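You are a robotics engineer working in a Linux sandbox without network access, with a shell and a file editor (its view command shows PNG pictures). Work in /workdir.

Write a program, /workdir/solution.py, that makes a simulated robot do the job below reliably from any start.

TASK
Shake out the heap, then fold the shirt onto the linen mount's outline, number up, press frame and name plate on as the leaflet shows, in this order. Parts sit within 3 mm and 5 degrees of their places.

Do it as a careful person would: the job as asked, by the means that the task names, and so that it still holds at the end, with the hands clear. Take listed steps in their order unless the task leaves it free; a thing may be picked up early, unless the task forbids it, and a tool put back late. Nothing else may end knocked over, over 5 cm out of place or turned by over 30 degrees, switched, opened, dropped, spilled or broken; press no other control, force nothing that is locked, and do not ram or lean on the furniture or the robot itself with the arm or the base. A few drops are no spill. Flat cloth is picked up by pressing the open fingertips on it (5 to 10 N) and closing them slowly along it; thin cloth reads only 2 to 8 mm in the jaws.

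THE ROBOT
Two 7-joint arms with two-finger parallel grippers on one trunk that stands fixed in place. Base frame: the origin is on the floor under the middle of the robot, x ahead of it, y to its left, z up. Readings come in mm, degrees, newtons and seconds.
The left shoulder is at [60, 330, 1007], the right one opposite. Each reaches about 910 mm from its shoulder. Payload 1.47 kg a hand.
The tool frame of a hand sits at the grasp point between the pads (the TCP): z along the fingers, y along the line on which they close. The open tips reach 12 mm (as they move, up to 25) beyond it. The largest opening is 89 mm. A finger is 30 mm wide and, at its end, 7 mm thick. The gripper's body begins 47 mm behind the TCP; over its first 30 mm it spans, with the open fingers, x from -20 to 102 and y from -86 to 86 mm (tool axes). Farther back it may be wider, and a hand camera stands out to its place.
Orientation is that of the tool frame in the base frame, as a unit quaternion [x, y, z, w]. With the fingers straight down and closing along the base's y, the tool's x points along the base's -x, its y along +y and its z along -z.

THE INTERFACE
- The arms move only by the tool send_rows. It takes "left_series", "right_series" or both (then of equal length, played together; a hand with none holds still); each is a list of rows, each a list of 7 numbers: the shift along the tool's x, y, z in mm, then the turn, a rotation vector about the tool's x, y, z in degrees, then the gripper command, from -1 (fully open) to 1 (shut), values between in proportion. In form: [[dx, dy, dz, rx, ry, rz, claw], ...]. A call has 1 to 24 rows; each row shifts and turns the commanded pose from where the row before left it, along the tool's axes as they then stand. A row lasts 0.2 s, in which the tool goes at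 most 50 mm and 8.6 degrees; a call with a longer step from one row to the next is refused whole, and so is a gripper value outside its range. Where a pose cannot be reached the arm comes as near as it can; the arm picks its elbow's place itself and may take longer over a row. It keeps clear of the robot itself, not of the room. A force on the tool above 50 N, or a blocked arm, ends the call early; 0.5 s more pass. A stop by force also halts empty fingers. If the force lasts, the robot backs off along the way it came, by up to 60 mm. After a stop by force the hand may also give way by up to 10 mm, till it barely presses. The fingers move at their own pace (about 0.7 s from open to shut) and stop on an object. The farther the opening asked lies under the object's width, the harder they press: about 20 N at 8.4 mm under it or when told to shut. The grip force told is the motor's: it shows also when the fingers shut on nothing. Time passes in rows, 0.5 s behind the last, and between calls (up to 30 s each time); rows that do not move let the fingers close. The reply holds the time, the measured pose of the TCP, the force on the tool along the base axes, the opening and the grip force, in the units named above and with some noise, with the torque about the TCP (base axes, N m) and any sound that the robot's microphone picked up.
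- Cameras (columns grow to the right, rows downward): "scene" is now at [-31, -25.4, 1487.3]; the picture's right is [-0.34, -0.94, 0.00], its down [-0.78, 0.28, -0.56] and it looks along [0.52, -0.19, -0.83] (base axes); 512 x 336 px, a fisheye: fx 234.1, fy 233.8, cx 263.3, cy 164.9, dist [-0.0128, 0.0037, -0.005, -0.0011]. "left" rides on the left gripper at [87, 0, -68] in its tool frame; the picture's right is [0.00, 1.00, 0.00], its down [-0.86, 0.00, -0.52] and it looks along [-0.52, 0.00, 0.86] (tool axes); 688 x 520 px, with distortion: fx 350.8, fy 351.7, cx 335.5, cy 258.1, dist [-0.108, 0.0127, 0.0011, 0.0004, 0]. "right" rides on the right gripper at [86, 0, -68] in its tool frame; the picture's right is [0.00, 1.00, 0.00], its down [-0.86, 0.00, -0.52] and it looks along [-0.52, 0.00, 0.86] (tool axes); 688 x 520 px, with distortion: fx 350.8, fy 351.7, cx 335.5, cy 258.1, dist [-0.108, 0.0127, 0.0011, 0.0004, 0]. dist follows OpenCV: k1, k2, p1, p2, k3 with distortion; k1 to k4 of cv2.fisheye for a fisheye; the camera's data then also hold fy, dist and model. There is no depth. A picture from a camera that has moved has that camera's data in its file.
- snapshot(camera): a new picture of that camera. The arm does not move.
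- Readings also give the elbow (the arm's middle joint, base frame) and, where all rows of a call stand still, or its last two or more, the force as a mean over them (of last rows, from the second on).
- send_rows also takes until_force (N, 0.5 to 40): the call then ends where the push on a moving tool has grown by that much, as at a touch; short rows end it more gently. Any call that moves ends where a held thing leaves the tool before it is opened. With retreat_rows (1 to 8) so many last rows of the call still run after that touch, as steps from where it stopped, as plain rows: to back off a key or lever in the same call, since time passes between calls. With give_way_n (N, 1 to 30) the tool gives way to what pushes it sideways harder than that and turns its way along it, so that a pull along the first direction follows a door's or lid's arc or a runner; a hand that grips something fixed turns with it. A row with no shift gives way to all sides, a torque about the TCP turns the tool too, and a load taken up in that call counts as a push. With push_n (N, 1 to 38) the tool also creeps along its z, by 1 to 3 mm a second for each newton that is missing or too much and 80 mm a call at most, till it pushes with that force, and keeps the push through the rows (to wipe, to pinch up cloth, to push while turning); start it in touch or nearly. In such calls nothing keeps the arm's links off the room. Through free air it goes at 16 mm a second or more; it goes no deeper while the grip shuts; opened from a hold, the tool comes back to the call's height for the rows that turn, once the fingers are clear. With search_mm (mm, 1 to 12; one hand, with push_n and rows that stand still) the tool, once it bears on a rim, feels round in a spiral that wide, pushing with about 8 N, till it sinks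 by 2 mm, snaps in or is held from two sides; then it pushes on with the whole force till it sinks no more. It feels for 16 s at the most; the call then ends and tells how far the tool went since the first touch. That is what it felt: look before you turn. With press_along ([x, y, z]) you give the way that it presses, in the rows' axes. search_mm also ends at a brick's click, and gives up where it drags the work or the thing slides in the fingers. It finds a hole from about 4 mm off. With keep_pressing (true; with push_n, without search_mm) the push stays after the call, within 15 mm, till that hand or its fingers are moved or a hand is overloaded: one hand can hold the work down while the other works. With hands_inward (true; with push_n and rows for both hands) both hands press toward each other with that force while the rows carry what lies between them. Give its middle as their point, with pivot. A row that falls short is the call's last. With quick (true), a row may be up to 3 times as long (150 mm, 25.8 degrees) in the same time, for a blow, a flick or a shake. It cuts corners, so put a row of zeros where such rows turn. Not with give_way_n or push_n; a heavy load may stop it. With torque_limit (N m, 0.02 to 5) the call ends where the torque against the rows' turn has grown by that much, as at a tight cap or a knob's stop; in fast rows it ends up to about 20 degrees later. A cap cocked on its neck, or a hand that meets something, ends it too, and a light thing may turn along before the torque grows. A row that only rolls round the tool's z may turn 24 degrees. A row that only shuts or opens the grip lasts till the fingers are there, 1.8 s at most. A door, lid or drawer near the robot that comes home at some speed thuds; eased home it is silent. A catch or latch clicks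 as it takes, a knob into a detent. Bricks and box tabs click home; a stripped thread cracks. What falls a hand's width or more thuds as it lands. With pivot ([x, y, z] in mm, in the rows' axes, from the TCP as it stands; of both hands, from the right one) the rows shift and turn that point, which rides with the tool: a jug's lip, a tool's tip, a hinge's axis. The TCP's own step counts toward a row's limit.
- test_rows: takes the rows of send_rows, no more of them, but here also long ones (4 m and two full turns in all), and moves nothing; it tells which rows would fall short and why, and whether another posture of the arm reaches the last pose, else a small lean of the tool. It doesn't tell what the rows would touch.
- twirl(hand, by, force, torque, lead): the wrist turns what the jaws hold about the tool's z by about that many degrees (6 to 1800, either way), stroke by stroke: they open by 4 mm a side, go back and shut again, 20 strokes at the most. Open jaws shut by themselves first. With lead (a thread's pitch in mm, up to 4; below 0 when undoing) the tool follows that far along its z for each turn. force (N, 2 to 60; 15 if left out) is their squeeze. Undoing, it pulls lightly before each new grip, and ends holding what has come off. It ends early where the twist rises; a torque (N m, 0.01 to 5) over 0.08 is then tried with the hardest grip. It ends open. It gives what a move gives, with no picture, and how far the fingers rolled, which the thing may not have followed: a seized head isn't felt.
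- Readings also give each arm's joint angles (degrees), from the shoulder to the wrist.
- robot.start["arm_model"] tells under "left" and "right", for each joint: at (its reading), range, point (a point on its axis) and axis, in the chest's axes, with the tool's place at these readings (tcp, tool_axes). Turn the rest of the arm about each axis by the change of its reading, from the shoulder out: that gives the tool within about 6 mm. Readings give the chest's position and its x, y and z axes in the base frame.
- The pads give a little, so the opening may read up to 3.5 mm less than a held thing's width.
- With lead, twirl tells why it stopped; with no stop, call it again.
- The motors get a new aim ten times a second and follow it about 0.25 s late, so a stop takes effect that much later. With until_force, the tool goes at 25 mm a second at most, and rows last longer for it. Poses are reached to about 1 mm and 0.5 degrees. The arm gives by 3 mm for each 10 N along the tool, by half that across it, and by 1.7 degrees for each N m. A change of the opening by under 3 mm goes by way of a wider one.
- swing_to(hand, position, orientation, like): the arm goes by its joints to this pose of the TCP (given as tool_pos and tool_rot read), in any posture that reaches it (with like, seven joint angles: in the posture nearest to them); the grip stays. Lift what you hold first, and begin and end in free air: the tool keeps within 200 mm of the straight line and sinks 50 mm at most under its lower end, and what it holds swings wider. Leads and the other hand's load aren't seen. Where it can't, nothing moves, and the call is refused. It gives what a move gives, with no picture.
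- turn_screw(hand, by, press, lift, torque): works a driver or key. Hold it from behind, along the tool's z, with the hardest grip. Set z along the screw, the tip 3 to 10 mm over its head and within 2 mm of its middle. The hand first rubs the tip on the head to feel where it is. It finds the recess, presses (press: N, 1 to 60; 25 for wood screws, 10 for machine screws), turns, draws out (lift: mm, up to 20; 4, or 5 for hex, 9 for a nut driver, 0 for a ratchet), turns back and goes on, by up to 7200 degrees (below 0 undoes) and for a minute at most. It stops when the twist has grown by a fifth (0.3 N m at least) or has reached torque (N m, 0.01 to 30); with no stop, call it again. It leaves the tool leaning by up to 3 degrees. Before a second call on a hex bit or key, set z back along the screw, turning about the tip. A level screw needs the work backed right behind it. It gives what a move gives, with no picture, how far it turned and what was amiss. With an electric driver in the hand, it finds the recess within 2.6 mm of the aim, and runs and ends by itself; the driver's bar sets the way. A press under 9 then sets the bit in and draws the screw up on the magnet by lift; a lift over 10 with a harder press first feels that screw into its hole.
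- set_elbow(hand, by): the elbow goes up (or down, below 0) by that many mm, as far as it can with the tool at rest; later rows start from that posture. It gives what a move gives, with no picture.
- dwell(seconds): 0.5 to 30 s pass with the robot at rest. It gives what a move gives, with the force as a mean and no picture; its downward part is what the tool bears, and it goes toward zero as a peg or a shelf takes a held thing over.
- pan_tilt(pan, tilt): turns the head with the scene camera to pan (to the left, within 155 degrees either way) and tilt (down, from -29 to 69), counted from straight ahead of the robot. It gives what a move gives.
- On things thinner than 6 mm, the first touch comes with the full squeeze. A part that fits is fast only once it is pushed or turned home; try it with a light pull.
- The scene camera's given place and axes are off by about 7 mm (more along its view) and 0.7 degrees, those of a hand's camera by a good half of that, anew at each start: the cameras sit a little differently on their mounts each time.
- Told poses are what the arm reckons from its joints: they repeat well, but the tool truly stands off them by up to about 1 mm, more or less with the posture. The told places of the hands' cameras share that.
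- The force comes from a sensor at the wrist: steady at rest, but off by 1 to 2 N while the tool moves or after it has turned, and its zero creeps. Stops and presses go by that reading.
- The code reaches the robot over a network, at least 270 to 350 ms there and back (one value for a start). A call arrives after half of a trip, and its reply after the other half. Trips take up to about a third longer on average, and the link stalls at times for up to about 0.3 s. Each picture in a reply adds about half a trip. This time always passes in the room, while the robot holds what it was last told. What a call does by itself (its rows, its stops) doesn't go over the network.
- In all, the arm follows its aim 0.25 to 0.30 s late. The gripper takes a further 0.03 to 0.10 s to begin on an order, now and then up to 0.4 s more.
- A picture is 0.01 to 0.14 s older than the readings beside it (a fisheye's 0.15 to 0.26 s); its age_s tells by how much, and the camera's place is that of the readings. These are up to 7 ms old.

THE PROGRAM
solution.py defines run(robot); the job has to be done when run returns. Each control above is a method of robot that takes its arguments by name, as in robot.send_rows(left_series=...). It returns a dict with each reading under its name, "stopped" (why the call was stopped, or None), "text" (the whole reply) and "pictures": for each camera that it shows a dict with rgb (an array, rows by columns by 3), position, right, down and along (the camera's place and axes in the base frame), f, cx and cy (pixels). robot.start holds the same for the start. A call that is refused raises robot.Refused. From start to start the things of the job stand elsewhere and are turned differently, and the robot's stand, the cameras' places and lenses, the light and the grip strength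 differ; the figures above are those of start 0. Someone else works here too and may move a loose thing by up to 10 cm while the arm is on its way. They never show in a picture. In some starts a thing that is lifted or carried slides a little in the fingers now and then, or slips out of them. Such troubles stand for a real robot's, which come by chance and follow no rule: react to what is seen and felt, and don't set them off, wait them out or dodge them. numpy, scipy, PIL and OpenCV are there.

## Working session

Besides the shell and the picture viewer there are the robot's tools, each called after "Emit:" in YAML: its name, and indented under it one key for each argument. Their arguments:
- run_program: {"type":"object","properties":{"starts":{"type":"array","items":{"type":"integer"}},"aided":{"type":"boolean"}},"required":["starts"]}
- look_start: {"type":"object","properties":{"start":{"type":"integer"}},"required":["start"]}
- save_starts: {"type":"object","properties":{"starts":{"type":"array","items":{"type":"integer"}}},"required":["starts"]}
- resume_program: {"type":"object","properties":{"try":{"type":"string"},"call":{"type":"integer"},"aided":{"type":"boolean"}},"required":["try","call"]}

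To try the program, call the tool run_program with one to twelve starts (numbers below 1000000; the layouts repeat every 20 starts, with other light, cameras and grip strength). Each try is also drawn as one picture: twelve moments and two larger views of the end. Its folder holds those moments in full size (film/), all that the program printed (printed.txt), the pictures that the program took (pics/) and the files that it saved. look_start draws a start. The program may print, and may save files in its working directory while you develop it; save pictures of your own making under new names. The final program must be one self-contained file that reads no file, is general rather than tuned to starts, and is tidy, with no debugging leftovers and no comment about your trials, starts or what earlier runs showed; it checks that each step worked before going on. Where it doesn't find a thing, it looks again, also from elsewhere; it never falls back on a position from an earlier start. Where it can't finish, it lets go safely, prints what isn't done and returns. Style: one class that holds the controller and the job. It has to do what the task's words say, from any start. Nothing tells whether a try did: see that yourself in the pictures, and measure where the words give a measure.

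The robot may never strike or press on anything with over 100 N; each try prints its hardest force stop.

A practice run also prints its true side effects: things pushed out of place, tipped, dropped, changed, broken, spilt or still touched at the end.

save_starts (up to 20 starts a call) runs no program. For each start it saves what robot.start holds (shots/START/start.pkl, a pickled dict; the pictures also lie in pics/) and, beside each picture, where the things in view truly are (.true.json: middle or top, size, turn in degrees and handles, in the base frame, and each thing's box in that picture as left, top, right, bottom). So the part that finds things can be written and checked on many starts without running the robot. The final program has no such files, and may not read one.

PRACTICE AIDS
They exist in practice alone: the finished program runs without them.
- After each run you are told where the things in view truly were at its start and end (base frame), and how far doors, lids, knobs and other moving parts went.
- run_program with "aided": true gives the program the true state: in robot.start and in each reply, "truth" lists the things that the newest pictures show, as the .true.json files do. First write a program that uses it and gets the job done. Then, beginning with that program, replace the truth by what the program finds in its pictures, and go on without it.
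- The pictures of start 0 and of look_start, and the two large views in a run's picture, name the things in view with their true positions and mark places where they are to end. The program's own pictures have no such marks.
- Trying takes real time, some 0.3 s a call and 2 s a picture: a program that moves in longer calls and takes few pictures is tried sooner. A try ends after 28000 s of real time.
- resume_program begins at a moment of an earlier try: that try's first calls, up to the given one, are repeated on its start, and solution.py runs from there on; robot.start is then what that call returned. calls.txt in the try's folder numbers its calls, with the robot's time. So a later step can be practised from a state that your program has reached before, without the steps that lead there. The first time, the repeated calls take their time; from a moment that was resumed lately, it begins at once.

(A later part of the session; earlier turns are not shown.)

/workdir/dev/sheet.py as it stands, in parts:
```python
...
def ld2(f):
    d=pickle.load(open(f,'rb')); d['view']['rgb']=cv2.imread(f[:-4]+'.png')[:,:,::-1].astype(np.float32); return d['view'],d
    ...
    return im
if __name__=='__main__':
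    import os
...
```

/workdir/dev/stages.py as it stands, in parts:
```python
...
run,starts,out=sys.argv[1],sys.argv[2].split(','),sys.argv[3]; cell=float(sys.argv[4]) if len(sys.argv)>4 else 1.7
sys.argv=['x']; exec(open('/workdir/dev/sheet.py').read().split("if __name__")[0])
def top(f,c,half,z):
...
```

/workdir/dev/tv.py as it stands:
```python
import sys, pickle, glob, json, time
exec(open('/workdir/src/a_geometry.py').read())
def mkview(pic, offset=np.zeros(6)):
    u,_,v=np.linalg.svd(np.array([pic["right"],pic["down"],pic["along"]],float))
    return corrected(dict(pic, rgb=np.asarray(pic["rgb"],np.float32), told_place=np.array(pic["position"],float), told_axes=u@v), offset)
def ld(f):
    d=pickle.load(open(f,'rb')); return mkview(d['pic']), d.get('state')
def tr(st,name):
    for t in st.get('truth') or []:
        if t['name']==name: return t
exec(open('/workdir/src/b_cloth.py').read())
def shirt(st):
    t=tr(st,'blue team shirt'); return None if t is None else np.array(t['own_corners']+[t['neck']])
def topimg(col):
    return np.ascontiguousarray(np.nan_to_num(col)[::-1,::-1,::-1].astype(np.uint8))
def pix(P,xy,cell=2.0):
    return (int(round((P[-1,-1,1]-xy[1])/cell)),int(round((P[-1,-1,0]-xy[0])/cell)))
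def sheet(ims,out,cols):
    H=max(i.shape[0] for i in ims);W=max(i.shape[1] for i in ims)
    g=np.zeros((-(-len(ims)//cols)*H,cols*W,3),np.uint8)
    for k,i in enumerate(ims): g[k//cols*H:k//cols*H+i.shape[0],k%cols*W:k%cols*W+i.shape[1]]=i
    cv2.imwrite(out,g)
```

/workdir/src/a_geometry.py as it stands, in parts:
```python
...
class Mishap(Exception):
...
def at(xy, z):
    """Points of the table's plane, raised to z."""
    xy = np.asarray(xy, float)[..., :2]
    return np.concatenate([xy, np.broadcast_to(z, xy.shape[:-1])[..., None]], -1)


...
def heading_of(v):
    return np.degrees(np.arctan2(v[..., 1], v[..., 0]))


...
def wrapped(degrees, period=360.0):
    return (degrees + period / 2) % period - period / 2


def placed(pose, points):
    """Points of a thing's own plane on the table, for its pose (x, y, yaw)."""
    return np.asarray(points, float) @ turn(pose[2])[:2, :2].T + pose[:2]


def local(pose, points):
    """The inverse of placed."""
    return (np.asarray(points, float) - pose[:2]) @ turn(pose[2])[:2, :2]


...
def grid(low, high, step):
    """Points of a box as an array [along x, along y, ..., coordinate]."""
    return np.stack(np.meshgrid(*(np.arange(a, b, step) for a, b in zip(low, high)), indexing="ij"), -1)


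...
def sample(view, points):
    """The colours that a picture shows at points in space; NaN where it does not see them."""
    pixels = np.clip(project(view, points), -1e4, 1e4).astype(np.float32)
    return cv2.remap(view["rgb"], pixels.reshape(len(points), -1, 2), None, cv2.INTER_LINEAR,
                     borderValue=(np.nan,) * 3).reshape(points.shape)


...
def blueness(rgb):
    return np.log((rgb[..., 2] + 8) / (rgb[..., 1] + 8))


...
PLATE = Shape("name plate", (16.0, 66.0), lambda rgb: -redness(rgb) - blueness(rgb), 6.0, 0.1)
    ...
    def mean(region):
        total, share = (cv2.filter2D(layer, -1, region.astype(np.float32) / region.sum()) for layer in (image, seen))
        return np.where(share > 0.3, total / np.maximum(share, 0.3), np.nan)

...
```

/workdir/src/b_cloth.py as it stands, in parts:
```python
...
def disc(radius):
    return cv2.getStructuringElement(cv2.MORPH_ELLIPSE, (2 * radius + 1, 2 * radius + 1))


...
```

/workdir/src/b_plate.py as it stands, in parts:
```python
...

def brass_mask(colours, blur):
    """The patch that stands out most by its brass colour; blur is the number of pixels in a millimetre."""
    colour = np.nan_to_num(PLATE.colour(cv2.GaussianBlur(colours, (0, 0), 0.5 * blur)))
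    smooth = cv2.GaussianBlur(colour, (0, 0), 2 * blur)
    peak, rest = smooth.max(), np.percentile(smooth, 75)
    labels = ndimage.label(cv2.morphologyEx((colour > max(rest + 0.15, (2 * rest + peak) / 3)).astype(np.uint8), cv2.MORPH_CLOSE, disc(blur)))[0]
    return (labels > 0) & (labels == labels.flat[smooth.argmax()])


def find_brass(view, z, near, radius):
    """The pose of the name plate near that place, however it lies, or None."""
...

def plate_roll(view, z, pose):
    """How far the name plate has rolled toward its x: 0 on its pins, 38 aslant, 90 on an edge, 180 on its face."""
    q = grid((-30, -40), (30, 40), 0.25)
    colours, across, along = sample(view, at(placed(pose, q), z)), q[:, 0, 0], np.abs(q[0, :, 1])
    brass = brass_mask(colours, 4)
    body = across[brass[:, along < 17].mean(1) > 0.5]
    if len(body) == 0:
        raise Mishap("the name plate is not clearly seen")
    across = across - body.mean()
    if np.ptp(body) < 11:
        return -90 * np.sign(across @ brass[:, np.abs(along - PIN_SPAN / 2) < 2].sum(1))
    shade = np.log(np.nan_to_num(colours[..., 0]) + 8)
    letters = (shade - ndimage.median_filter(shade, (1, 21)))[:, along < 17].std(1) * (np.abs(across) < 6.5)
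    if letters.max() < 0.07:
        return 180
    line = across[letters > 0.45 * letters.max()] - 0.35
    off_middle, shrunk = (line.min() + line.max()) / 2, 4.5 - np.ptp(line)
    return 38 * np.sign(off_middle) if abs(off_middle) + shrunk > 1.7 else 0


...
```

Emit:
run_program:
  starts: [60,61,62,63,64,65,66,67,68,69,70,71]
  aided: true

```text
start 60: the program ran to its end; ended at 660 s after 329 calls; force stops 0; side effects: none; picture: runs/015_start60/film.png
truly, at the start (base frame, mm): blue team shirt middle [398.0, -93.0, 770.0], its own corners (two of the hem, then the upper outer ends) [[329.0, -101.0, 742.0], [383.0, -95.0, 741.0], [435.0, -195.0, 741.0], [339.0, -18.0, 741.0]], the middle of its top edge [484.0, -120.0, 744.0], 20% lying open; glazed box frame middle [412.0, -461.0, 787.0], turned -92.0 degrees; name plate middle [238.0, -453.0, 757.0], turned -92.0 degrees; linen mount middle [380.0, 249.0, 759.0], turned -90.0 degrees; mounting pad middle [380.0, 249.0, 749.0], turned -90.0 degrees
truly, at the end (base frame, mm): blue team shirt middle [678.0, 266.0, 769.0], its own corners (two of the hem, then the upper outer ends) [[635.0, 222.0, 749.0], [688.0, 236.0, 771.0], [712.0, 232.0, 741.0], [647.0, 224.0, 741.0]], the middle of its top edge [669.0, 338.0, 742.0], 19% lying open; glazed box frame middle [381.0, 250.0, 796.0], turned -90.0 degrees; name plate middle [554.0, -49.0, 746.0], turned 91.0 degrees; box frame board middle [381.0, -460.0, 748.0], turned -92.0 degrees; linen mount middle [381.0, 250.0, 759.0], turned -90.0 degrees; mounting pad middle [380.0, 249.0, 749.0], turned -90.0 degrees
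plate the name plate is not found

start 61: the program ran to its end; ended at 623 s after 319 calls; force stops 0; side effects: none; picture: runs/015_start61/film.png
truly, at the start (base frame, mm): blue team shirt middle [398.0, -93.0, 770.0], its own corners (two of the hem, then the upper outer ends) [[329.0, -101.0, 742.0], [383.0, -95.0, 741.0], [435.0, -195.0, 741.0], [339.0, -18.0, 741.0]], the middle of its top edge [484.0, -120.0, 744.0], 20% lying open; glazed box frame middle [415.0, -471.0, 787.0], turned -90.0 degrees; name plate middle [240.0, -470.0, 757.0], turned -90.0 degrees; linen mount middle [380.0, 249.0, 759.0], turned -90.0 degrees; mounting pad middle [380.0, 249.0, 749.0], turned -90.0 degrees
truly, at the end (base frame, mm): blue team shirt middle [676.0, 264.0, 769.0], its own corners (two of the hem, then the upper outer ends) [[610.0, 235.0, 751.0], [658.0, 259.0, 777.0], [708.0, 205.0, 741.0], [628.0, 255.0, 741.0]], the middle of its top edge [696.0, 262.0, 743.0], 17% lying open; glazed box frame middle [381.0, 250.0, 796.0], turned -90.0 degrees; name plate middle [551.0, -49.0, 746.0], turned -91.0 degrees; linen mount middle [381.0, 250.0, 759.0], turned -90.0 degrees; box frame board middle [386.0, -471.0, 748.0], turned -90.0 degrees; mounting pad middle [380.0, 250.0, 749.0], turned -90.0 degrees
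plate the name plate is not found

start 62: the program ran to its end; ended at 616 s after 310 calls; force stops 0; side effects: none; picture: runs/015_start62/film.png
truly, at the start (base frame, mm): blue team shirt middle [381.0, -119.0, 770.0], its own corners (two of the hem, then the upper outer ends) [[451.0, -111.0, 742.0], [397.0, -117.0, 741.0], [345.0, -17.0, 741.0], [441.0, -194.0, 741.0]], the middle of its top edge [296.0, -92.0, 744.0], 20% lying open; glazed box frame middle [423.0, -459.0, 787.0], turned -92.0 degrees; name plate middle [249.0, -451.0, 757.0], turned -92.0 degrees; linen mount middle [380.0, 249.0, 759.0], turned -90.0 degrees; mounting pad middle [380.0, 249.0, 749.0], turned -90.0 degrees; shirt leaflet middle [901.0, -100.0, 873.0], turned -92.0 degrees
truly, at the end (base frame, mm): blue team shirt middle [696.0, 257.0, 770.0], its own corners (two of the hem, then the upper outer ends) [[747.0, 304.0, 742.0], [710.0, 269.0, 761.0], [650.0, 339.0, 741.0], [730.0, 270.0, 741.0]], the middle of its top edge [654.0, 238.0, 744.0], 17% lying open; glazed box frame middle [381.0, 250.0, 796.0], turned -90.0 degrees; name plate middle [557.0, -51.0, 746.0], turned -90.0 degrees; box frame board middle [395.0, -458.0, 748.0], turned -92.0 degrees; linen mount middle [381.0, 250.0, 759.0], turned -90.0 degrees; mounting pad middle [380.0, 249.0, 749.0], turned -90.0 degrees
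plate the name plate is not found

start 63: the program ran to its end; ended at 655 s after 340 calls; force stops 0; side effects: none; picture: runs/015_start63/film.png
truly, at the start (base frame, mm): blue team shirt middle [399.0, -93.0, 770.0], its own corners (two of the hem, then the upper outer ends) [[329.0, -101.0, 742.0], [383.0, -95.0, 741.0], [435.0, -195.0, 741.0], [339.0, -18.0, 741.0]], the middle of its top edge [484.0, -119.0, 744.0], 20% lying open; glazed box frame middle [411.0, -470.0, 787.0], turned -85.0 degrees; name plate middle [237.0, -486.0, 757.0], turned -85.0 degrees; linen mount middle [380.0, 249.0, 759.0], turned -90.0 degrees; mounting pad middle [380.0, 249.0, 749.0], turned -90.0 degrees
truly, at the end (base frame, mm): blue team shirt middle [674.0, 270.0, 773.0], its own corners (two of the hem, then the upper outer ends) [[643.0, 225.0, 751.0], [689.0, 235.0, 765.0], [714.0, 248.0, 741.0], [640.0, 233.0, 741.0]], the middle of its top edge [673.0, 340.0, 742.0], 17% lying open; glazed box frame middle [381.0, 250.0, 796.0], turned -90.0 degrees; name plate middle [550.0, -51.0, 746.0], turned -87.0 degrees; box frame board middle [380.0, -472.0, 748.0], turned -85.0 degrees; linen mount middle [381.0, 250.0, 759.0], turned -90.0 degrees; mounting pad middle [380.0, 249.0, 749.0], turned -90.0 degrees
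plate the name plate is not found

start 64: the program ran to its end; ended at 606 s after 312 calls; force stops 0; side effects: none; picture: runs/015_start64/film.png
truly, at the start (base frame, mm): blue team shirt middle [398.0, -93.0, 770.0], its own corners (two of the hem, then the upper outer ends) [[329.0, -101.0, 742.0], [383.0, -95.0, 741.0], [435.0, -195.0, 741.0], [339.0, -18.0, 741.0]], the middle of its top edge [484.0, -120.0, 744.0], 20% lying open; glazed box frame middle [416.0, -487.0, 787.0], turned -93.0 degrees; name plate middle [242.0, -478.0, 757.0], turned -93.0 degrees; linen mount middle [380.0, 249.0, 759.0], turned -90.0 degrees; mounting pad middle [380.0, 249.0, 749.0], turned -90.0 degrees
truly, at the end (base frame, mm): blue team shirt middle [674.0, 263.0, 769.0], its own corners (two of the hem, then the upper outer ends) [[608.0, 231.0, 745.0], [665.0, 259.0, 769.0], [700.0, 200.0, 741.0], [629.0, 268.0, 741.0]], the middle of its top edge [704.0, 256.0, 742.0], 18% lying open; glazed box frame middle [381.0, 250.0, 796.0], turned -90.0 degrees; name plate middle [559.0, -53.0, 748.0], turned -92.0 degrees; linen mount middle [381.0, 250.0, 759.0], turned -90.0 degrees; box frame board middle [383.0, -485.0, 748.0], turned -93.0 degrees; mounting pad middle [380.0, 249.0, 749.0], turned -90.0 degrees
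plate the name plate is not found

start 65: the program ran to its end; ended at 556 s after 294 calls; force stops 0; side effects: none; picture: runs/015_start65/film.png
truly, at the start (base frame, mm): blue team shirt middle [398.0, -193.0, 770.0], its own corners (two of the hem, then the upper outer ends) [[329.0, -201.0, 742.0], [383.0, -195.0, 741.0], [435.0, -295.0, 741.0], [339.0, -118.0, 741.0]], the middle of its top edge [484.0, -220.0, 744.0], 20% lying open; glazed box frame middle [414.0, -541.0, 787.0], turned -80.0 degrees; name plate middle [243.0, -570.0, 757.0], turned -80.0 degrees; linen mount middle [380.0, 149.0, 759.0], turned -90.0 degrees; mounting pad middle [380.0, 149.0, 749.0], turned -90.0 degrees; box frame board middle [384.0, -546.0, 748.0], turned -80.0 degrees
truly, at the end (base frame, mm): blue team shirt middle [676.0, 163.0, 768.0], its own corners (two of the hem, then the upper outer ends) [[617.0, 124.0, 747.0], [655.0, 148.0, 774.0], [715.0, 102.0, 741.0], [626.0, 155.0, 741.0]], the middle of its top edge [697.0, 169.0, 742.0], 17% lying open; glazed box frame middle [381.0, 150.0, 796.0], turned -90.0 degrees; name plate middle [514.0, -176.0, 746.0], turned -81.0 degrees; box frame board middle [382.0, -546.0, 748.0], turned -80.0 degrees; linen mount middle [381.0, 150.0, 759.0], turned -90.0 degrees; mounting pad middle [380.0, 149.0, 749.0], turned -90.0 degrees
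plate the name plate is not found

start 66: the program ran to its end; ended at 698 s after 350 calls; force stops 0; side effects: none; picture: runs/015_start66/film.png
truly, at the start (base frame, mm): blue team shirt middle [382.0, -218.0, 770.0], its own corners (two of the hem, then the upper outer ends) [[452.0, -211.0, 742.0], [397.0, -217.0, 741.0], [345.0, -117.0, 741.0], [441.0, -294.0, 741.0]], the middle of its top edge [296.0, -192.0, 744.0], 20% lying open; glazed box frame middle [406.0, -531.0, 787.0], turned -92.0 degrees; name plate middle [232.0, -525.0, 757.0], turned -92.0 degrees; linen mount middle [380.0, 149.0, 759.0], turned -90.0 degrees; mounting pad middle [380.0, 149.0, 749.0], turned -90.0 degrees
truly, at the end (base frame, mm): blue team shirt middle [694.0, 147.0, 768.0], its own corners (two of the hem, then the upper outer ends) [[710.0, 212.0, 741.0], [700.0, 178.0, 766.0], [609.0, 162.0, 743.0], [736.0, 200.0, 741.0]], the middle of its top edge [676.0, 129.0, 742.0], 20% lying open; glazed box frame middle [380.0, 149.0, 796.0], turned -90.0 degrees; name plate middle [557.0, -151.0, 748.0], turned -91.0 degrees; box frame board middle [375.0, -530.0, 748.0], turned -92.0 degrees; linen mount middle [380.0, 149.0, 759.0], turned -90.0 degrees; mounting pad middle [380.0, 149.0, 749.0], turned -90.0 degrees
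plate the name plate is not found

start 67: the program ran to its end; ended at 651 s after 343 calls; force stops 0; side effects: none; picture: runs/015_start67/film.png
truly, at the start (base frame, mm): blue team shirt middle [398.0, -193.0, 770.0], its own corners (two of the hem, then the upper outer ends) [[329.0, -201.0, 742.0], [383.0, -195.0, 741.0], [435.0, -295.0, 741.0], [339.0, -118.0, 741.0]], the middle of its top edge [484.0, -220.0, 744.0], 20% lying open; glazed box frame middle [416.0, -560.0, 787.0], turned -92.0 degrees; name plate middle [242.0, -554.0, 757.0], turned -92.0 degrees; linen mount middle [380.0, 149.0, 759.0], turned -90.0 degrees; mounting pad middle [380.0, 149.0, 749.0], turned -90.0 degrees
truly, at the end (base frame, mm): blue team shirt middle [674.0, 164.0, 769.0], its own corners (two of the hem, then the upper outer ends) [[630.0, 119.0, 746.0], [658.0, 155.0, 758.0], [728.0, 114.0, 741.0], [632.0, 138.0, 741.0]], the middle of its top edge [696.0, 180.0, 741.0], 17% lying open; glazed box frame middle [380.0, 149.0, 796.0], turned -90.0 degrees; name plate middle [559.0, -150.0, 746.0], turned -84.0 degrees; box frame board middle [387.0, -558.0, 748.0], turned -92.0 degrees; linen mount middle [380.0, 149.0, 759.0], turned -90.0 degrees; mounting pad middle [380.0, 149.0, 749.0], turned -90.0 degrees
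plate the name plate is not found

start 68: the program ran to its end; ended at 757 s after 385 calls; force stops 0; side effects: none; picture: runs/015_start68/film.png
truly, at the start (base frame, mm): blue team shirt middle [382.0, -118.0, 770.0], its own corners (two of the hem, then the upper outer ends) [[452.0, -111.0, 742.0], [397.0, -117.0, 741.0], [345.0, -17.0, 741.0], [441.0, -194.0, 741.0]], the middle of its top edge [296.0, -92.0, 744.0], 20% lying open; glazed box frame middle [411.0, -479.0, 787.0], turned -93.0 degrees; name plate middle [237.0, -471.0, 757.0], turned -93.0 degrees; linen mount middle [380.0, 249.0, 759.0], turned -90.0 degrees; mounting pad middle [380.0, 249.0, 749.0], turned -90.0 degrees; box frame board middle [380.0, -477.0, 748.0], turned -93.0 degrees
truly, at the end (base frame, mm): blue team shirt middle [696.0, 256.0, 772.0], its own corners (two of the hem, then the upper outer ends) [[738.0, 305.0, 741.0], [706.0, 265.0, 753.0], [653.0, 339.0, 741.0], [733.0, 268.0, 741.0]], the middle of its top edge [663.0, 239.0, 742.0], 15% lying open; glazed box frame middle [380.0, 250.0, 796.0], turned -90.0 degrees; name plate middle [550.0, -50.0, 746.0], turned -89.0 degrees; linen mount middle [380.0, 250.0, 759.0], turned -90.0 degrees; box frame board middle [380.0, -477.0, 748.0], turned -93.0 degrees; mounting pad middle [380.0, 249.0, 749.0], turned -90.0 degrees
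plate the name plate is not found

start 69: the program ran to its end; ended at 532 s after 294 calls; force stops 0; side effects: none; picture: runs/015_start69/film.png
truly, at the start (base frame, mm): blue team shirt middle [381.0, -119.0, 770.0], its own corners (two of the hem, then the upper outer ends) [[451.0, -111.0, 742.0], [397.0, -117.0, 741.0], [345.0, -17.0, 741.0], [441.0, -194.0, 741.0]], the middle of its top edge [296.0, -92.0, 744.0], 20% lying open; glazed box frame middle [420.0, -423.0, 787.0], turned -82.0 degrees; name plate middle [248.0, -446.0, 757.0], turned -82.0 degrees; linen mount middle [380.0, 249.0, 759.0], turned -90.0 degrees; mounting pad middle [380.0, 249.0, 749.0], turned -90.0 degrees
truly, at the end (base frame, mm): blue team shirt middle [695.0, 256.0, 771.0], its own corners (two of the hem, then the upper outer ends) [[736.0, 312.0, 741.0], [709.0, 265.0, 756.0], [653.0, 332.0, 741.0], [726.0, 263.0, 741.0]], the middle of its top edge [659.0, 246.0, 743.0], 16% lying open; glazed box frame middle [380.0, 249.0, 796.0], turned -90.0 degrees; name plate middle [266.0, -285.0, 745.0], turned -42.0 degrees; box frame board middle [392.0, -440.0, 748.0], turned -81.0 degrees; linen mount middle [380.0, 249.0, 759.0], turned -90.0 degrees; mounting pad middle [380.0, 249.0, 749.0], turned -90.0 degrees
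plate the name plate is not found

start 70: the program ran to its end; ended at 868 s after 450 calls; force stops 0; side effects: none; picture: runs/015_start70/film.png
truly, at the start (base frame, mm): blue team shirt middle [382.0, -118.0, 770.0], its own corners (two of the hem, then the upper outer ends) [[452.0, -111.0, 742.0], [397.0, -117.0, 741.0], [345.0, -17.0, 741.0], [441.0, -194.0, 741.0]], the middle of its top edge [296.0, -92.0, 744.0], 20% lying open; glazed box frame middle [420.0, -470.0, 787.0], turned -88.0 degrees; name plate middle [246.0, -476.0, 757.0], turned -88.0 degrees; linen mount middle [380.0, 249.0, 759.0], turned -90.0 degrees; mounting pad middle [380.0, 249.0, 749.0], turned -90.0 degrees
truly, at the end (base frame, mm): blue team shirt middle [698.0, 258.0, 771.0], its own corners (two of the hem, then the upper outer ends) [[738.0, 309.0, 742.0], [706.0, 265.0, 757.0], [655.0, 345.0, 741.0], [732.0, 261.0, 741.0]], the middle of its top edge [653.0, 238.0, 742.0], 16% lying open; glazed box frame middle [380.0, 249.0, 796.0], turned -90.0 degrees; name plate middle [549.0, -51.0, 746.0], turned -90.0 degrees; box frame board middle [386.0, -471.0, 748.0], turned -88.0 degrees; linen mount middle [380.0, 249.0, 759.0], turned -90.0 degrees; mounting pad middle [380.0, 249.0, 749.0], turned -90.0 degrees
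plate the name plate is not found

start 71: the program ran to its end; ended at 674 s after 355 calls; force stops 0; side effects: none; picture: runs/015_start71/film.png
truly, at the start (base frame, mm): blue team shirt middle [382.0, -118.0, 770.0], its own corners (two of the hem, then the upper outer ends) [[452.0, -111.0, 742.0], [397.0, -117.0, 741.0], [345.0, -17.0, 741.0], [441.0, -194.0, 741.0]], the middle of its top edge [296.0, -92.0, 744.0], 20% lying open; glazed box frame middle [407.0, -440.0, 787.0], turned -97.0 degrees; name plate middle [234.0, -419.0, 757.0], turned -97.0 degrees; linen mount middle [380.0, 249.0, 759.0], turned -90.0 degrees; mounting pad middle [380.0, 249.0, 749.0], turned -90.0 degrees; box frame board middle [376.0, -436.0, 748.0], turned -97.0 degrees
truly, at the end (base frame, mm): blue team shirt middle [694.0, 258.0, 771.0], its own corners (two of the hem, then the upper outer ends) [[730.0, 313.0, 741.0], [707.0, 272.0, 754.0], [654.0, 349.0, 741.0], [720.0, 277.0, 741.0]], the middle of its top edge [655.0, 248.0, 747.0], 15% lying open; glazed box frame middle [379.0, 250.0, 796.0], turned -90.0 degrees; name plate middle [496.0, -80.0, 746.0], turned -81.0 degrees; box frame board middle [376.0, -436.0, 748.0], turned -97.0 degrees; linen mount middle [379.0, 250.0, 759.0], turned -90.0 degrees; mounting pad middle [380.0, 250.0, 749.0], turned -90.0 degrees
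plate the name plate is not found
```

```bash
cd /workdir; for s in $(seq 60 71); do echo "== $s"; grep -h "RAMP\|< examine_plate\|> roll_plate\|! roll_plate\|! examine\|! fit_frame\|! pick\|DROP\|true name plate\|left the tool" runs/015_start$s/log.txt | sed 's/ \+/ /g; s/true name plate//' | awk '{if($0!=p) print; p=$0}' | cut -c1-130 | head -24; done
```

```text
== 60
  [238.0, -453.0, 757.0] -2.0 0 [751.0, 763.0]
RAMP rail [] up to 30
RAMP glass [] up to 25
RAMP rail [] up to 30
RAMP glass [] up to 25
  [238.0, -453.0, 757.0] -2.0 0 [751.0, 763.0]
 < examine_plate = (right,751.0,0)
  [294.0, -340.0, 753.0] -19.0 10 [742.0, 765.0]
 < examine_plate = (left,751.0,0)
DROP None
  [299.0, -318.0, 748.0] 268.0 90 [740.0, 756.0]
 < examine_plate = (right,751.0,90.0)
 > roll_plate(751.0,90.0) 
  [554.0, -49.0, 746.0] 181.0 0 [740.0, 751.0]
 ! examine_plate: the name plate is not found
  [554.0, -49.0, 746.0] 181.0 0 [740.0, 751.0]
 ! examine_plate: the name plate is not found
  [554.0, -49.0, 746.0] 181.0 0 [740.0, 751.0]
 ! examine_plate: the name plate is not found
  [554.0, -49.0, 746.0] 181.0 0 [740.0, 751.0]
 ! examine_plate: the name plate is not found
== 61
  [240.0, -470.0, 757.0] 0.0 0 [751.0, 763.0]
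RAMP rail [] up to 30
RAMP glass [] up to 25
RAMP hold (90, 60) 10 
RAMP rail [] up to 30
RAMP glass [] up to 25
  [240.0, -470.0, 757.0] 0.0 0 [751.0, 763.0]
 < examine_plate = (right,751.0,0)
DROP None
  [370.0, -163.0, 745.0] 17.0 38 [736.0, 755.0]
 < examine_plate = (right,751.0,-38.0)
 > roll_plate(751.0,-38.0) 
  [551.0, -49.0, 746.0] -1.0 180 [740.0, 751.0]
 ! examine_plate: the name plate is not found
  [551.0, -49.0, 746.0] -1.0 180 [740.0, 751.0]
 ! examine_plate: the name plate is not found
  [551.0, -49.0, 746.0] -1.0 180 [740.0, 751.0]
 ! examine_plate: the name plate is not found
  [551.0, -49.0, 746.0] -1.0 180 [740.0, 751.0]
 ! examine_plate: the name plate is not found
== 62
  [249.0, -451.0, 757.0] -2.0 0 [751.0, 763.0]
RAMP rail [] up to 30
RAMP glass [] up to 25
RAMP rail [] up to 30
RAMP glass [] up to 25
  [249.0, -451.0, 757.0] -2.0 0 [751.0, 763.0]
 < examine_plate = (right,751.0,0)
DROP None
  [467.0, -82.0, 748.0] 35.0 90 [740.0, 756.0]
 < examine_plate = (right,751.0,90.0)
 > roll_plate(751.0,90.0) 
  [557.0, -51.0, 746.0] 0.0 0 [740.0, 751.0]
 ! examine_plate: the name plate is not found
  [557.0, -51.0, 746.0] 0.0 0 [740.0, 751.0]
 ! examine_plate: the name plate is not found
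  [557.0, -51.0, 746.0] 0.0 0 [740.0, 751.0]
 ! examine_plate: the name plate is not found
  [557.0, -51.0, 746.0] 0.0 0 [740.0, 751.0]
 ! examine_plate: the name plate is not found
== 63
  [237.0, -486.0, 757.0] 5.0 0 [751.0, 763.0]
RAMP rail [] up to 30
RAMP glass [] up to 25
RAMP hold (90, 60) 10 
RAMP rail [] up to 30
RAMP glass [] up to 25
  [237.0, -486.0, 757.0] 5.0 0 [751.0, 763.0]
 < examine_plate = (right,751.0,0)
DROP None
  [289.0, -304.0, 746.0] -21.0 180 [740.0, 751.0]
 < examine_plate = (left,751.0,180)
 > roll_plate(751.0,180) 
  [545.0, -52.0, 745.0] 0.0 38 [736.0, 755.0]
 < examine_plate = (right,751.0,-38.0)
 > roll_plate(751.0,-38.0) 
  [550.0, -51.0, 746.0] 3.0 180 [740.0, 751.0]
 ! examine_plate: the name plate is not found
  [550.0, -51.0, 746.0] 3.0 180 [740.0, 751.0]
 ! examine_plate: the name plate is not found
  [550.0, -51.0, 746.0] 3.0 180 [740.0, 751.0]
 ! examine_plate: the name plate is not found
  [550.0, -51.0, 746.0] 3.0 180 [740.0, 751.0]
 ! examine_plate: the name plate is not found
== 64
  [242.0, -478.0, 757.0] -3.0 0 [751.0, 763.0]
RAMP rail [] up to 30
RAMP glass [] up to 25
RAMP rail [] up to 30
RAMP glass [] up to 25
  [242.0, -478.0, 757.0] -3.0 0 [751.0, 763.0]
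 < examine_plate = (right,751.0,0)
DROP None
  [397.0, -170.0, 746.0] -3.0 180 [740.0, 751.0]
 < examine_plate = (right,751.0,180)
 > roll_plate(751.0,180) 
  [559.0, -53.0, 748.0] -2.0 90 [740.0, 756.0]
 ! examine_plate: the name plate is not found
  [559.0, -53.0, 748.0] -2.0 90 [740.0, 756.0]
 ! examine_plate: the name plate is not found
  [559.0, -53.0, 748.0] -2.0 90 [740.0, 756.0]
 ! examine_plate: the name plate is not found
  [559.0, -53.0, 748.0] -2.0 90 [740.0, 756.0]
 ! examine_plate: the name plate is not found
== 65
  [243.0, -570.0, 757.0] 10.0 0 [751.0, 763.0]
RAMP rail [] up to 30
RAMP glass [] up to 25
RAMP hold (90, 60) 10 
RAMP rail [] up to 30
RAMP glass [] up to 25
  [243.0, -570.0, 757.0] 10.0 0 [751.0, 763.0]
 < examine_plate = (right,751.0,0)
DROP None
  [514.0, -176.0, 746.0] 9.0 180 [740.0, 751.0]
 ! examine_plate: the name plate is not found
  [514.0, -176.0, 746.0] 9.0 180 [740.0, 751.0]
 ! examine_plate: the name plate is not found
  [514.0, -176.0, 746.0] 9.0 180 [740.0, 751.0]
 ! examine_plate: the name plate is not found
  [514.0, -176.0, 746.0] 9.0 180 [740.0, 751.0]
 ! examine_plate: the name plate is not found
== 66
  [232.0, -525.0, 757.0] -2.0 0 [751.0, 763.0]
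 < examine_plate = (right,751.0,0)
DROP None
  [300.0, -402.0, 757.0] -9.0 180 [751.0, 762.0]
 < examine_plate = (right,751.0,180)
 > roll_plate(751.0,180) 
  [557.0, -151.0, 748.0] -1.0 90 [740.0, 756.0]
 ! examine_plate: the name plate is not found
  [557.0, -151.0, 748.0] -1.0 90 [740.0, 756.0]
 ! examine_plate: the name plate is not found
  [557.0, -151.0, 748.0] -1.0 90 [740.0, 756.0]
 ! examine_plate: the name plate is not found
DROP the name plate is not found
  [557.0, -151.0, 748.0] -1.0 90 [740.0, 756.0]
 ! examine_plate: the name plate is not found
  [557.0, -151.0, 748.0] -1.0 90 [740.0, 756.0]
 ! examine_plate: the name plate is not found
  [557.0, -151.0, 748.0] -1.0 90 [740.0, 756.0]
 ! examine_plate: the name plate is not found
  [557.0, -151.0, 748.0] -1.0 90 [740.0, 756.0]
 ! examine_plate: the name plate is not found
== 67
  [242.0, -554.0, 757.0] -2.0 0 [751.0, 763.0]
 < examine_plate = (right,751.0,0)
DROP None
  [364.0, -271.0, 745.0] 9.0 38 [736.0, 755.0]
 < examine_plate = (right,751.0,-38.0)
 > roll_plate(751.0,-38.0) 
 TEXT stopped in row 10 (right hand): the held thing left the tool; the commanded pose is now the measured one
 ! roll_plate: stopped in row 10 (right hand): the held thing left the tool; the commanded pose is now the measured one
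 ! stand_plate: stopped in row 10 (right hand): the held thing left the tool; the commanded pose is now the measured one
  [367.0, -262.0, 748.0] 6.0 90 [740.0, 756.0]
 < examine_plate = (right,751.0,-90.0)
 > roll_plate(751.0,-90.0) 
  [559.0, -150.0, 746.0] 6.0 180 [740.0, 751.0]
 ! examine_plate: the name plate is not found
  [559.0, -150.0, 746.0] 6.0 180 [740.0, 751.0]
 ! examine_plate: the name plate is not found
DROP the name plate is not found
  [559.0, -150.0, 746.0] 6.0 180 [740.0, 751.0]
 ! examine_plate: the name plate is not found
  [559.0, -150.0, 746.0] 6.0 180 [740.0, 751.0]
 ! examine_plate: the name plate is not found
  [559.0, -150.0, 746.0] 6.0 180 [740.0, 751.0]
 ! examine_plate: the name plate is not found
  [559.0, -150.0, 746.0] 6.0 180 [740.0, 751.0]
== 68
  [237.0, -471.0, 757.0] -3.0 0 [751.0, 763.0]
 < examine_plate = (right,751.0,0)
DROP None
  [485.0, -75.0, 748.0] -6.0 90 [740.0, 756.0]
 < examine_plate = (right,751.0,-90.0)
 > roll_plate(751.0,-90.0) 
  [570.0, -50.0, 745.0] -2.0 38 [736.0, 755.0]
 < examine_plate = (right,751.0,-38.0)
 > roll_plate(751.0,-38.0) 
  [550.0, -50.0, 746.0] 1.0 180 [740.0, 751.0]
 ! examine_plate: the name plate is not found
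  [550.0, -50.0, 746.0] 1.0 180 [740.0, 751.0]
 ! examine_plate: the name plate is not found
  [550.0, -50.0, 746.0] 1.0 180 [740.0, 751.0]
 ! examine_plate: the name plate is not found
DROP the name plate is not found
  [550.0, -50.0, 746.0] 1.0 180 [740.0, 751.0]
 ! examine_plate: the name plate is not found
  [550.0, -50.0, 746.0] 1.0 180 [740.0, 751.0]
 ! examine_plate: the name plate is not found
  [550.0, -50.0, 746.0] 1.0 180 [740.0, 751.0]
 ! examine_plate: the name plate is not found
  [550.0, -50.0, 746.0] 1.0 180 [740.0, 751.0]
 ! examine_plate: the name plate is not found
== 69
  [248.0, -446.0, 757.0] 8.0 0 [751.0, 763.0]
 < examine_plate = (right,751.0,0)
DROP None
  [301.0, -305.0, 758.0] 7.0 90 [740.0, 775.0]
 < examine_plate = (right,751.0,90.0)
 > roll_plate(751.0,90.0) 
 TEXT stopped in row 5 (right hand): the held thing left the tool; the commanded pose is now the measured one
 ! roll_plate: stopped in row 5 (right hand): the held thing left the tool; the commanded pose is now the measured one
 ! stand_plate: stopped in row 5 (right hand): the held thing left the tool; the commanded pose is now the measured one
  [266.0, -285.0, 745.0] 48.0 38 [736.0, 755.0]
 ! examine_plate: the name plate is not found
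  [266.0, -285.0, 745.0] 48.0 38 [736.0, 755.0]
 ! examine_plate: the name plate is not found
DROP the name plate is not found
  [266.0, -285.0, 745.0] 48.0 38 [736.0, 755.0]
 ! examine_plate: the name plate is not found
  [266.0, -285.0, 745.0] 48.0 38 [736.0, 755.0]
 ! examine_plate: the name plate is not found
  [266.0, -285.0, 745.0] 48.0 38 [736.0, 755.0]
 ! examine_plate: the name plate is not found
  [266.0, -285.0, 745.0] 48.0 38 [736.0, 755.0]
 ! examine_plate: the name plate is not found
== 70
  [246.0, -476.0, 757.0] 2.0 0 [751.0, 763.0]
 < examine_plate = (right,751.0,0)
 TEXT stopped in row 7 (right hand): the held thing left the tool; the commanded pose is now the measured one
  [266.0, -434.0, 756.0] -20.0 38 [747.0, 766.0]
 < examine_plate = (right,751.0,38.0)
 > roll_plate(751.0,38.0) 
  [549.0, -51.0, 746.0] 0.0 0 [740.0, 751.0]
 ! examine_plate: the name plate is not found
  [549.0, -51.0, 746.0] 0.0 0 [740.0, 751.0]
 ! examine_plate: the name plate is not found
DROP the name plate is not found
  [549.0, -51.0, 746.0] 0.0 0 [740.0, 751.0]
 ! examine_plate: the name plate is not found
  [549.0, -51.0, 746.0] 0.0 0 [740.0, 751.0]
 ! examine_plate: the name plate is not found
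  [549.0, -51.0, 746.0] 0.0 0 [740.0, 751.0]
 ! examine_plate: the name plate is not found
DROP the name plate is not found
  [549.0, -51.0, 746.0] 0.0 0 [740.0, 751.0]
 ! examine_plate: the name plate is not found
  [549.0, -51.0, 746.0] 0.0 0 [740.0, 751.0]
 ! examine_plate: the name plate is not found
  [549.0, -51.0, 746.0] 0.0 0 [740.0, 751.0]
 ! examine_plate: the name plate is not found
== 71
  [234.0, -419.0, 757.0] -7.0 0 [751.0, 763.0]
 < examine_plate = (right,751.0,0)
DROP None
  [496.0, -80.0, 746.0] 9.0 0 [740.0, 751.0]
 ! examine_plate: the name plate is not found
  [496.0, -80.0, 746.0] 9.0 0 [740.0, 751.0]
 ! examine_plate: the name plate is not found
  [496.0, -80.0, 746.0] 9.0 0 [740.0, 751.0]
 ! examine_plate: the name plate is not found
DROP the name plate is not found
  [496.0, -80.0, 746.0] 9.0 0 [740.0, 751.0]
 ! examine_plate: the name plate is not found
  [496.0, -80.0, 746.0] 9.0 0 [740.0, 751.0]
 ! examine_plate: the name plate is not found
  [496.0, -80.0, 746.0] 9.0 0 [740.0, 751.0]
 ! examine_plate: the name plate is not found
  [496.0, -80.0, 746.0] 9.0 0 [740.0, 751.0]
 ! examine_plate: the name plate is not found
```

```bash
cd /workdir; cat > /tmp/p.py <<'E'
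import sys; sys.argv=['x']
exec(open('/workdir/dev/sheet.py').read().split("if __name__")[0]); exec(open('/workdir/src/b_plate.py').read())
ims=[]
for s in range(60,72):
  n=0
  for f in sorted(glob.glob(f'/workdir/runs/015_start{s}/p*find_plate_?.pkl')):
    v,d=ld2(f); t={x['name']:x for x in d['truth'] or []}; p=t.get('name plate')
    if p is None or np.abs(v['place'][:2]-p['centre'][:2]).max()>100: continue
    pose=find_brass(v,763,v['place'][:2],110)
    if pose is None and n<1:
        n+=1; P=grid(np.subtract(p['centre'][:2],50),np.add(p['centre'][:2],50),0.5); c=sample(v,at(P,751.))
        col=PLATE.colour(cv2.GaussianBlur(c,(0,0),1))
        print(f[14:-4],p['tilt'],c[96:104,80:120].mean((0,1)).round(),col[96:104,80:120].mean().round(2),np.median(c,(0,1)).round(),np.median(col).round(2))
        ims.append(np.hstack([topimg(c),topimg(np.dstack([np.clip(col,0,1)*255]*3))]))
sheet(ims,'/tmp/a.png',3)
E
python3 /tmp/p.py
```

```text
015_start60/p187_find_plate_r 0 [177. 146.  90.] 0.27 [124. 131. 110.] 0.2
015_start61/p177_find_plate_r 180 [243. 234. 202.] 0.1 [133. 139. 119.] 0.18
015_start62/p168_find_plate_r 0 [196. 171. 118.] 0.22 [135. 146. 129.] 0.18
015_start63/p198_find_plate_r 180 [255. 254. 222.] 0.13 [144. 145. 120.] 0.18
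015_start64/p170_find_plate_r 90 [180. 172. 141.] 0.16 [137. 146. 129.] 0.18
015_start65/p160_find_plate_r 180 [231. 211. 161.] 0.17 [117. 121. 100.] 0.2
015_start66/p114_find_plate_r 90 [95. 86. 69.] 0.12 [115. 116.  98.] 0.16
015_start67/p141_find_plate_r 180 [238. 218. 168.] 0.17 [120. 127. 105.] 0.23
015_start68/p135_find_plate_r 180 [253. 249. 213.] 0.14 [132. 144. 124.] 0.23
015_start69/p109_find_plate_r 38 [180. 153.  92.] 0.35 [146. 150. 123.] 0.2
015_start70/p128_find_plate_r 0 [211. 186. 134.] 0.19 [156. 166. 143.] 0.19
015_start71/p091_find_plate_r 0 [178. 145.  85.] 0.3 [114. 122. 100.] 0.23
```

View /tmp/a.png

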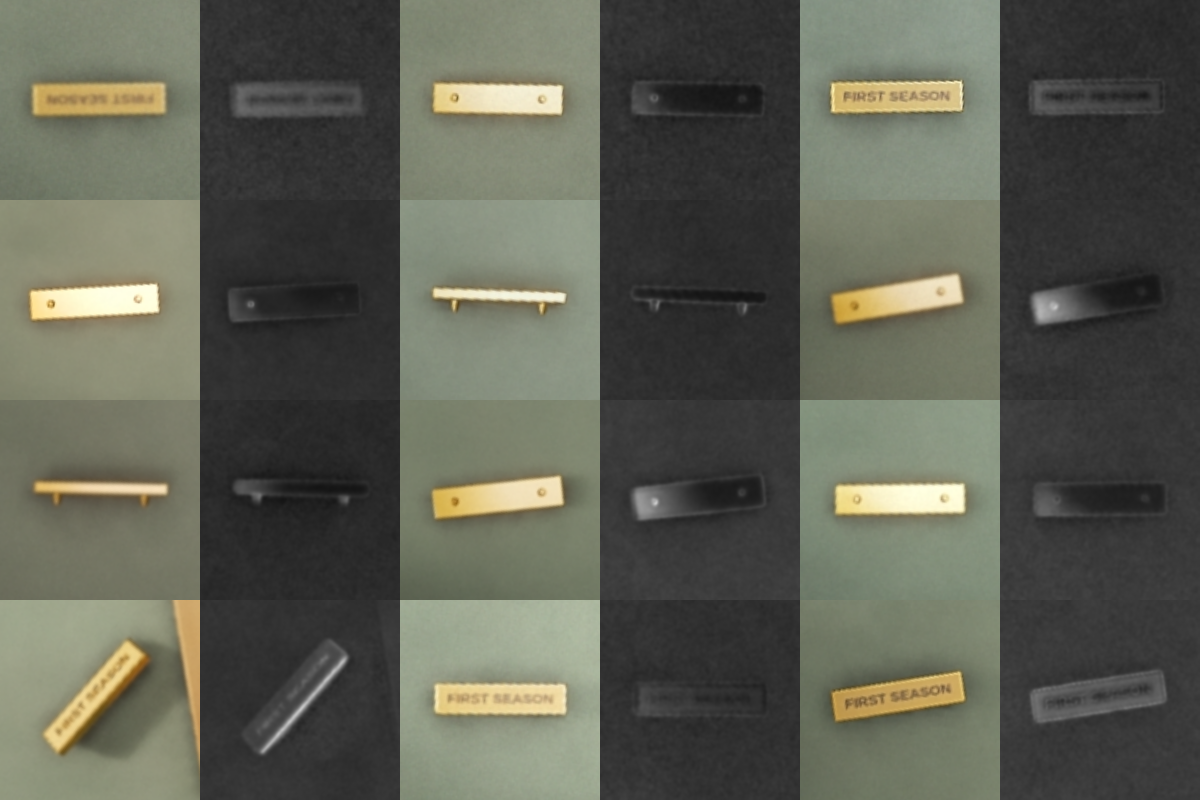

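```bash
cd /workdir; python3 - <<'E'
s=open('src/b_plate.py').read()
a=s.index('def brass_mask'); b=s.index('def plate_roll')
s=s[:a]+'''def brass_patches(colours, scale):
    """Labels the patches that are yellower, or by glare brighter, than what is around; scale is pixels a millimetre."""
    colours = cv2.GaussianBlur(np.nan_to_num(colours), (0, 0), 0.5 * scale)
    around = cv2.medianBlur(colours.astype(np.uint8), 50 * scale + 1).astype(np.float32)
    glare = np.maximum(np.log((colours[..., 0] + 8) / (around[..., 0] + 8)), 0) * (blueness(colours) < -0.03)
    brass = PLATE.colour(colours) - np.maximum(PLATE.colour(around), 0.12) + glare > 0.22
    return ndimage.label(cv2.morphologyEx(brass.astype(np.uint8), cv2.MORPH_CLOSE, disc(scale)))[0]


def find_brass(view, z, near, radius):
    """The pose of the name plate near that place, however it lies, or None."""
    points = grid(np.subtract(near[:2], radius + 45), np.add(near[:2], radius + 45), 0.5)
    colours = sample(view, at(points, z))
    labels, found, yellowest = brass_patches(colours, 2), None, 0.25
    for label in np.flatnonzero(np.bincount(labels.ravel())[1:] > 1000) + 1:
        patch, yellow = points[labels == label], np.nanpercentile(-blueness(colours[labels == label]), 95)
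        pose = np.array([0, 0, wrapped(heading_of(np.linalg.eigh(np.cov(patch.T))[1][:, 0]), 180)])
        low, high = np.percentile(local(pose, patch), (2, 98), axis=0)
        if high[0] - low[0] < 22 and 52 < high[1] - low[1] < 74 and yellow > yellowest:
            found, yellowest = np.array([*placed(pose, (low + high) / 2), pose[2]]), yellow
    return found


'''+s[b:]
s=s.replace('''    brass = brass_mask(colours, 4)
''','''    labels = brass_patches(colours, 4)
    brass = labels == 1 + np.bincount(labels[np.abs(across) < 8].ravel(), minlength=2)[1:].argmax()
''')
open('src/b_plate.py','w').write(s)
E
cat > /tmp/p.py <<'E'
import sys; sys.argv=['x']
exec(open('/workdir/dev/sheet.py').read().split("if __name__")[0]); exec(open('/workdir/src/b_plate.py').read())
from collections import Counter
C=Counter(); seen=set()
for f in sorted(glob.glob('/workdir/runs/01[345]_*/p*_plate_?.pkl')):
    v,d=ld2(f); t={x['name']:x for x in d['truth'] or []}; p=t.get('name plate')
    close='find_' not in f; near=v['place'][:2] if not close else np.array(d['aim']['left' if f[-5]=='l' else 'right'][0][:2])
    key=(f[14:25],tuple(near.round(-1)),p and tuple(p['centre']),close)
    if key in seen or (p and p['centre'][2]>840): continue
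    seen.add(key)
    z=max(p['foot_top_z'][0],751)+(10 if close else 12) if p else 763
    t0=time.time(); pose=find_brass(v,z,near,20 if close else 110); dt=time.time()-t0
    inview=p is not None and np.abs(near-p['centre'][:2]).max()<110
    ok=(pose is None and not inview) or (pose is not None and p is not None and np.abs(pose[:2]-p['centre'][:2]).max()<9)
    r=plate_roll(v,z,pose) if close and pose is not None else None
    if r is not None and abs(abs(r)-p['tilt'])>12: ok=False
    C[close,inview,ok]+=1
    if not ok: print(f[14:-4],p and (p['centre'],p['yaw']+90,p['tilt']),None if pose is None else pose.round(1).tolist(),r,round(dt,2))
print(C,dt)
E
python3 /tmp/p.py
```

```text
014_start40/p246_find_plate_l ([305.0, 253.0, 826.0], 0.0, 0) None None 0.09
014_start40/p251_see_plate_l ([305.0, 253.0, 826.0], 0.0, 0) None None 0.02
015_start63/p216_find_plate_r ([550.0, -51.0, 746.0], 3.0, 180) [207.7, -367.4, 58.8] None 0.11
015_start71/p123_find_plate_r ([496.0, -80.0, 746.0], 9.0, 0) [158.1, -524.4, -3.3] None 0.09
Counter({(False, np.False_, True): 173, (False, np.True_, np.True_): 79, (True, np.True_, np.True_): 67, (False, np.False_, np.False_): 2, (False, np.True_, False): 1, (True, np.True_, False): 1}) 0.11084508895874023
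```

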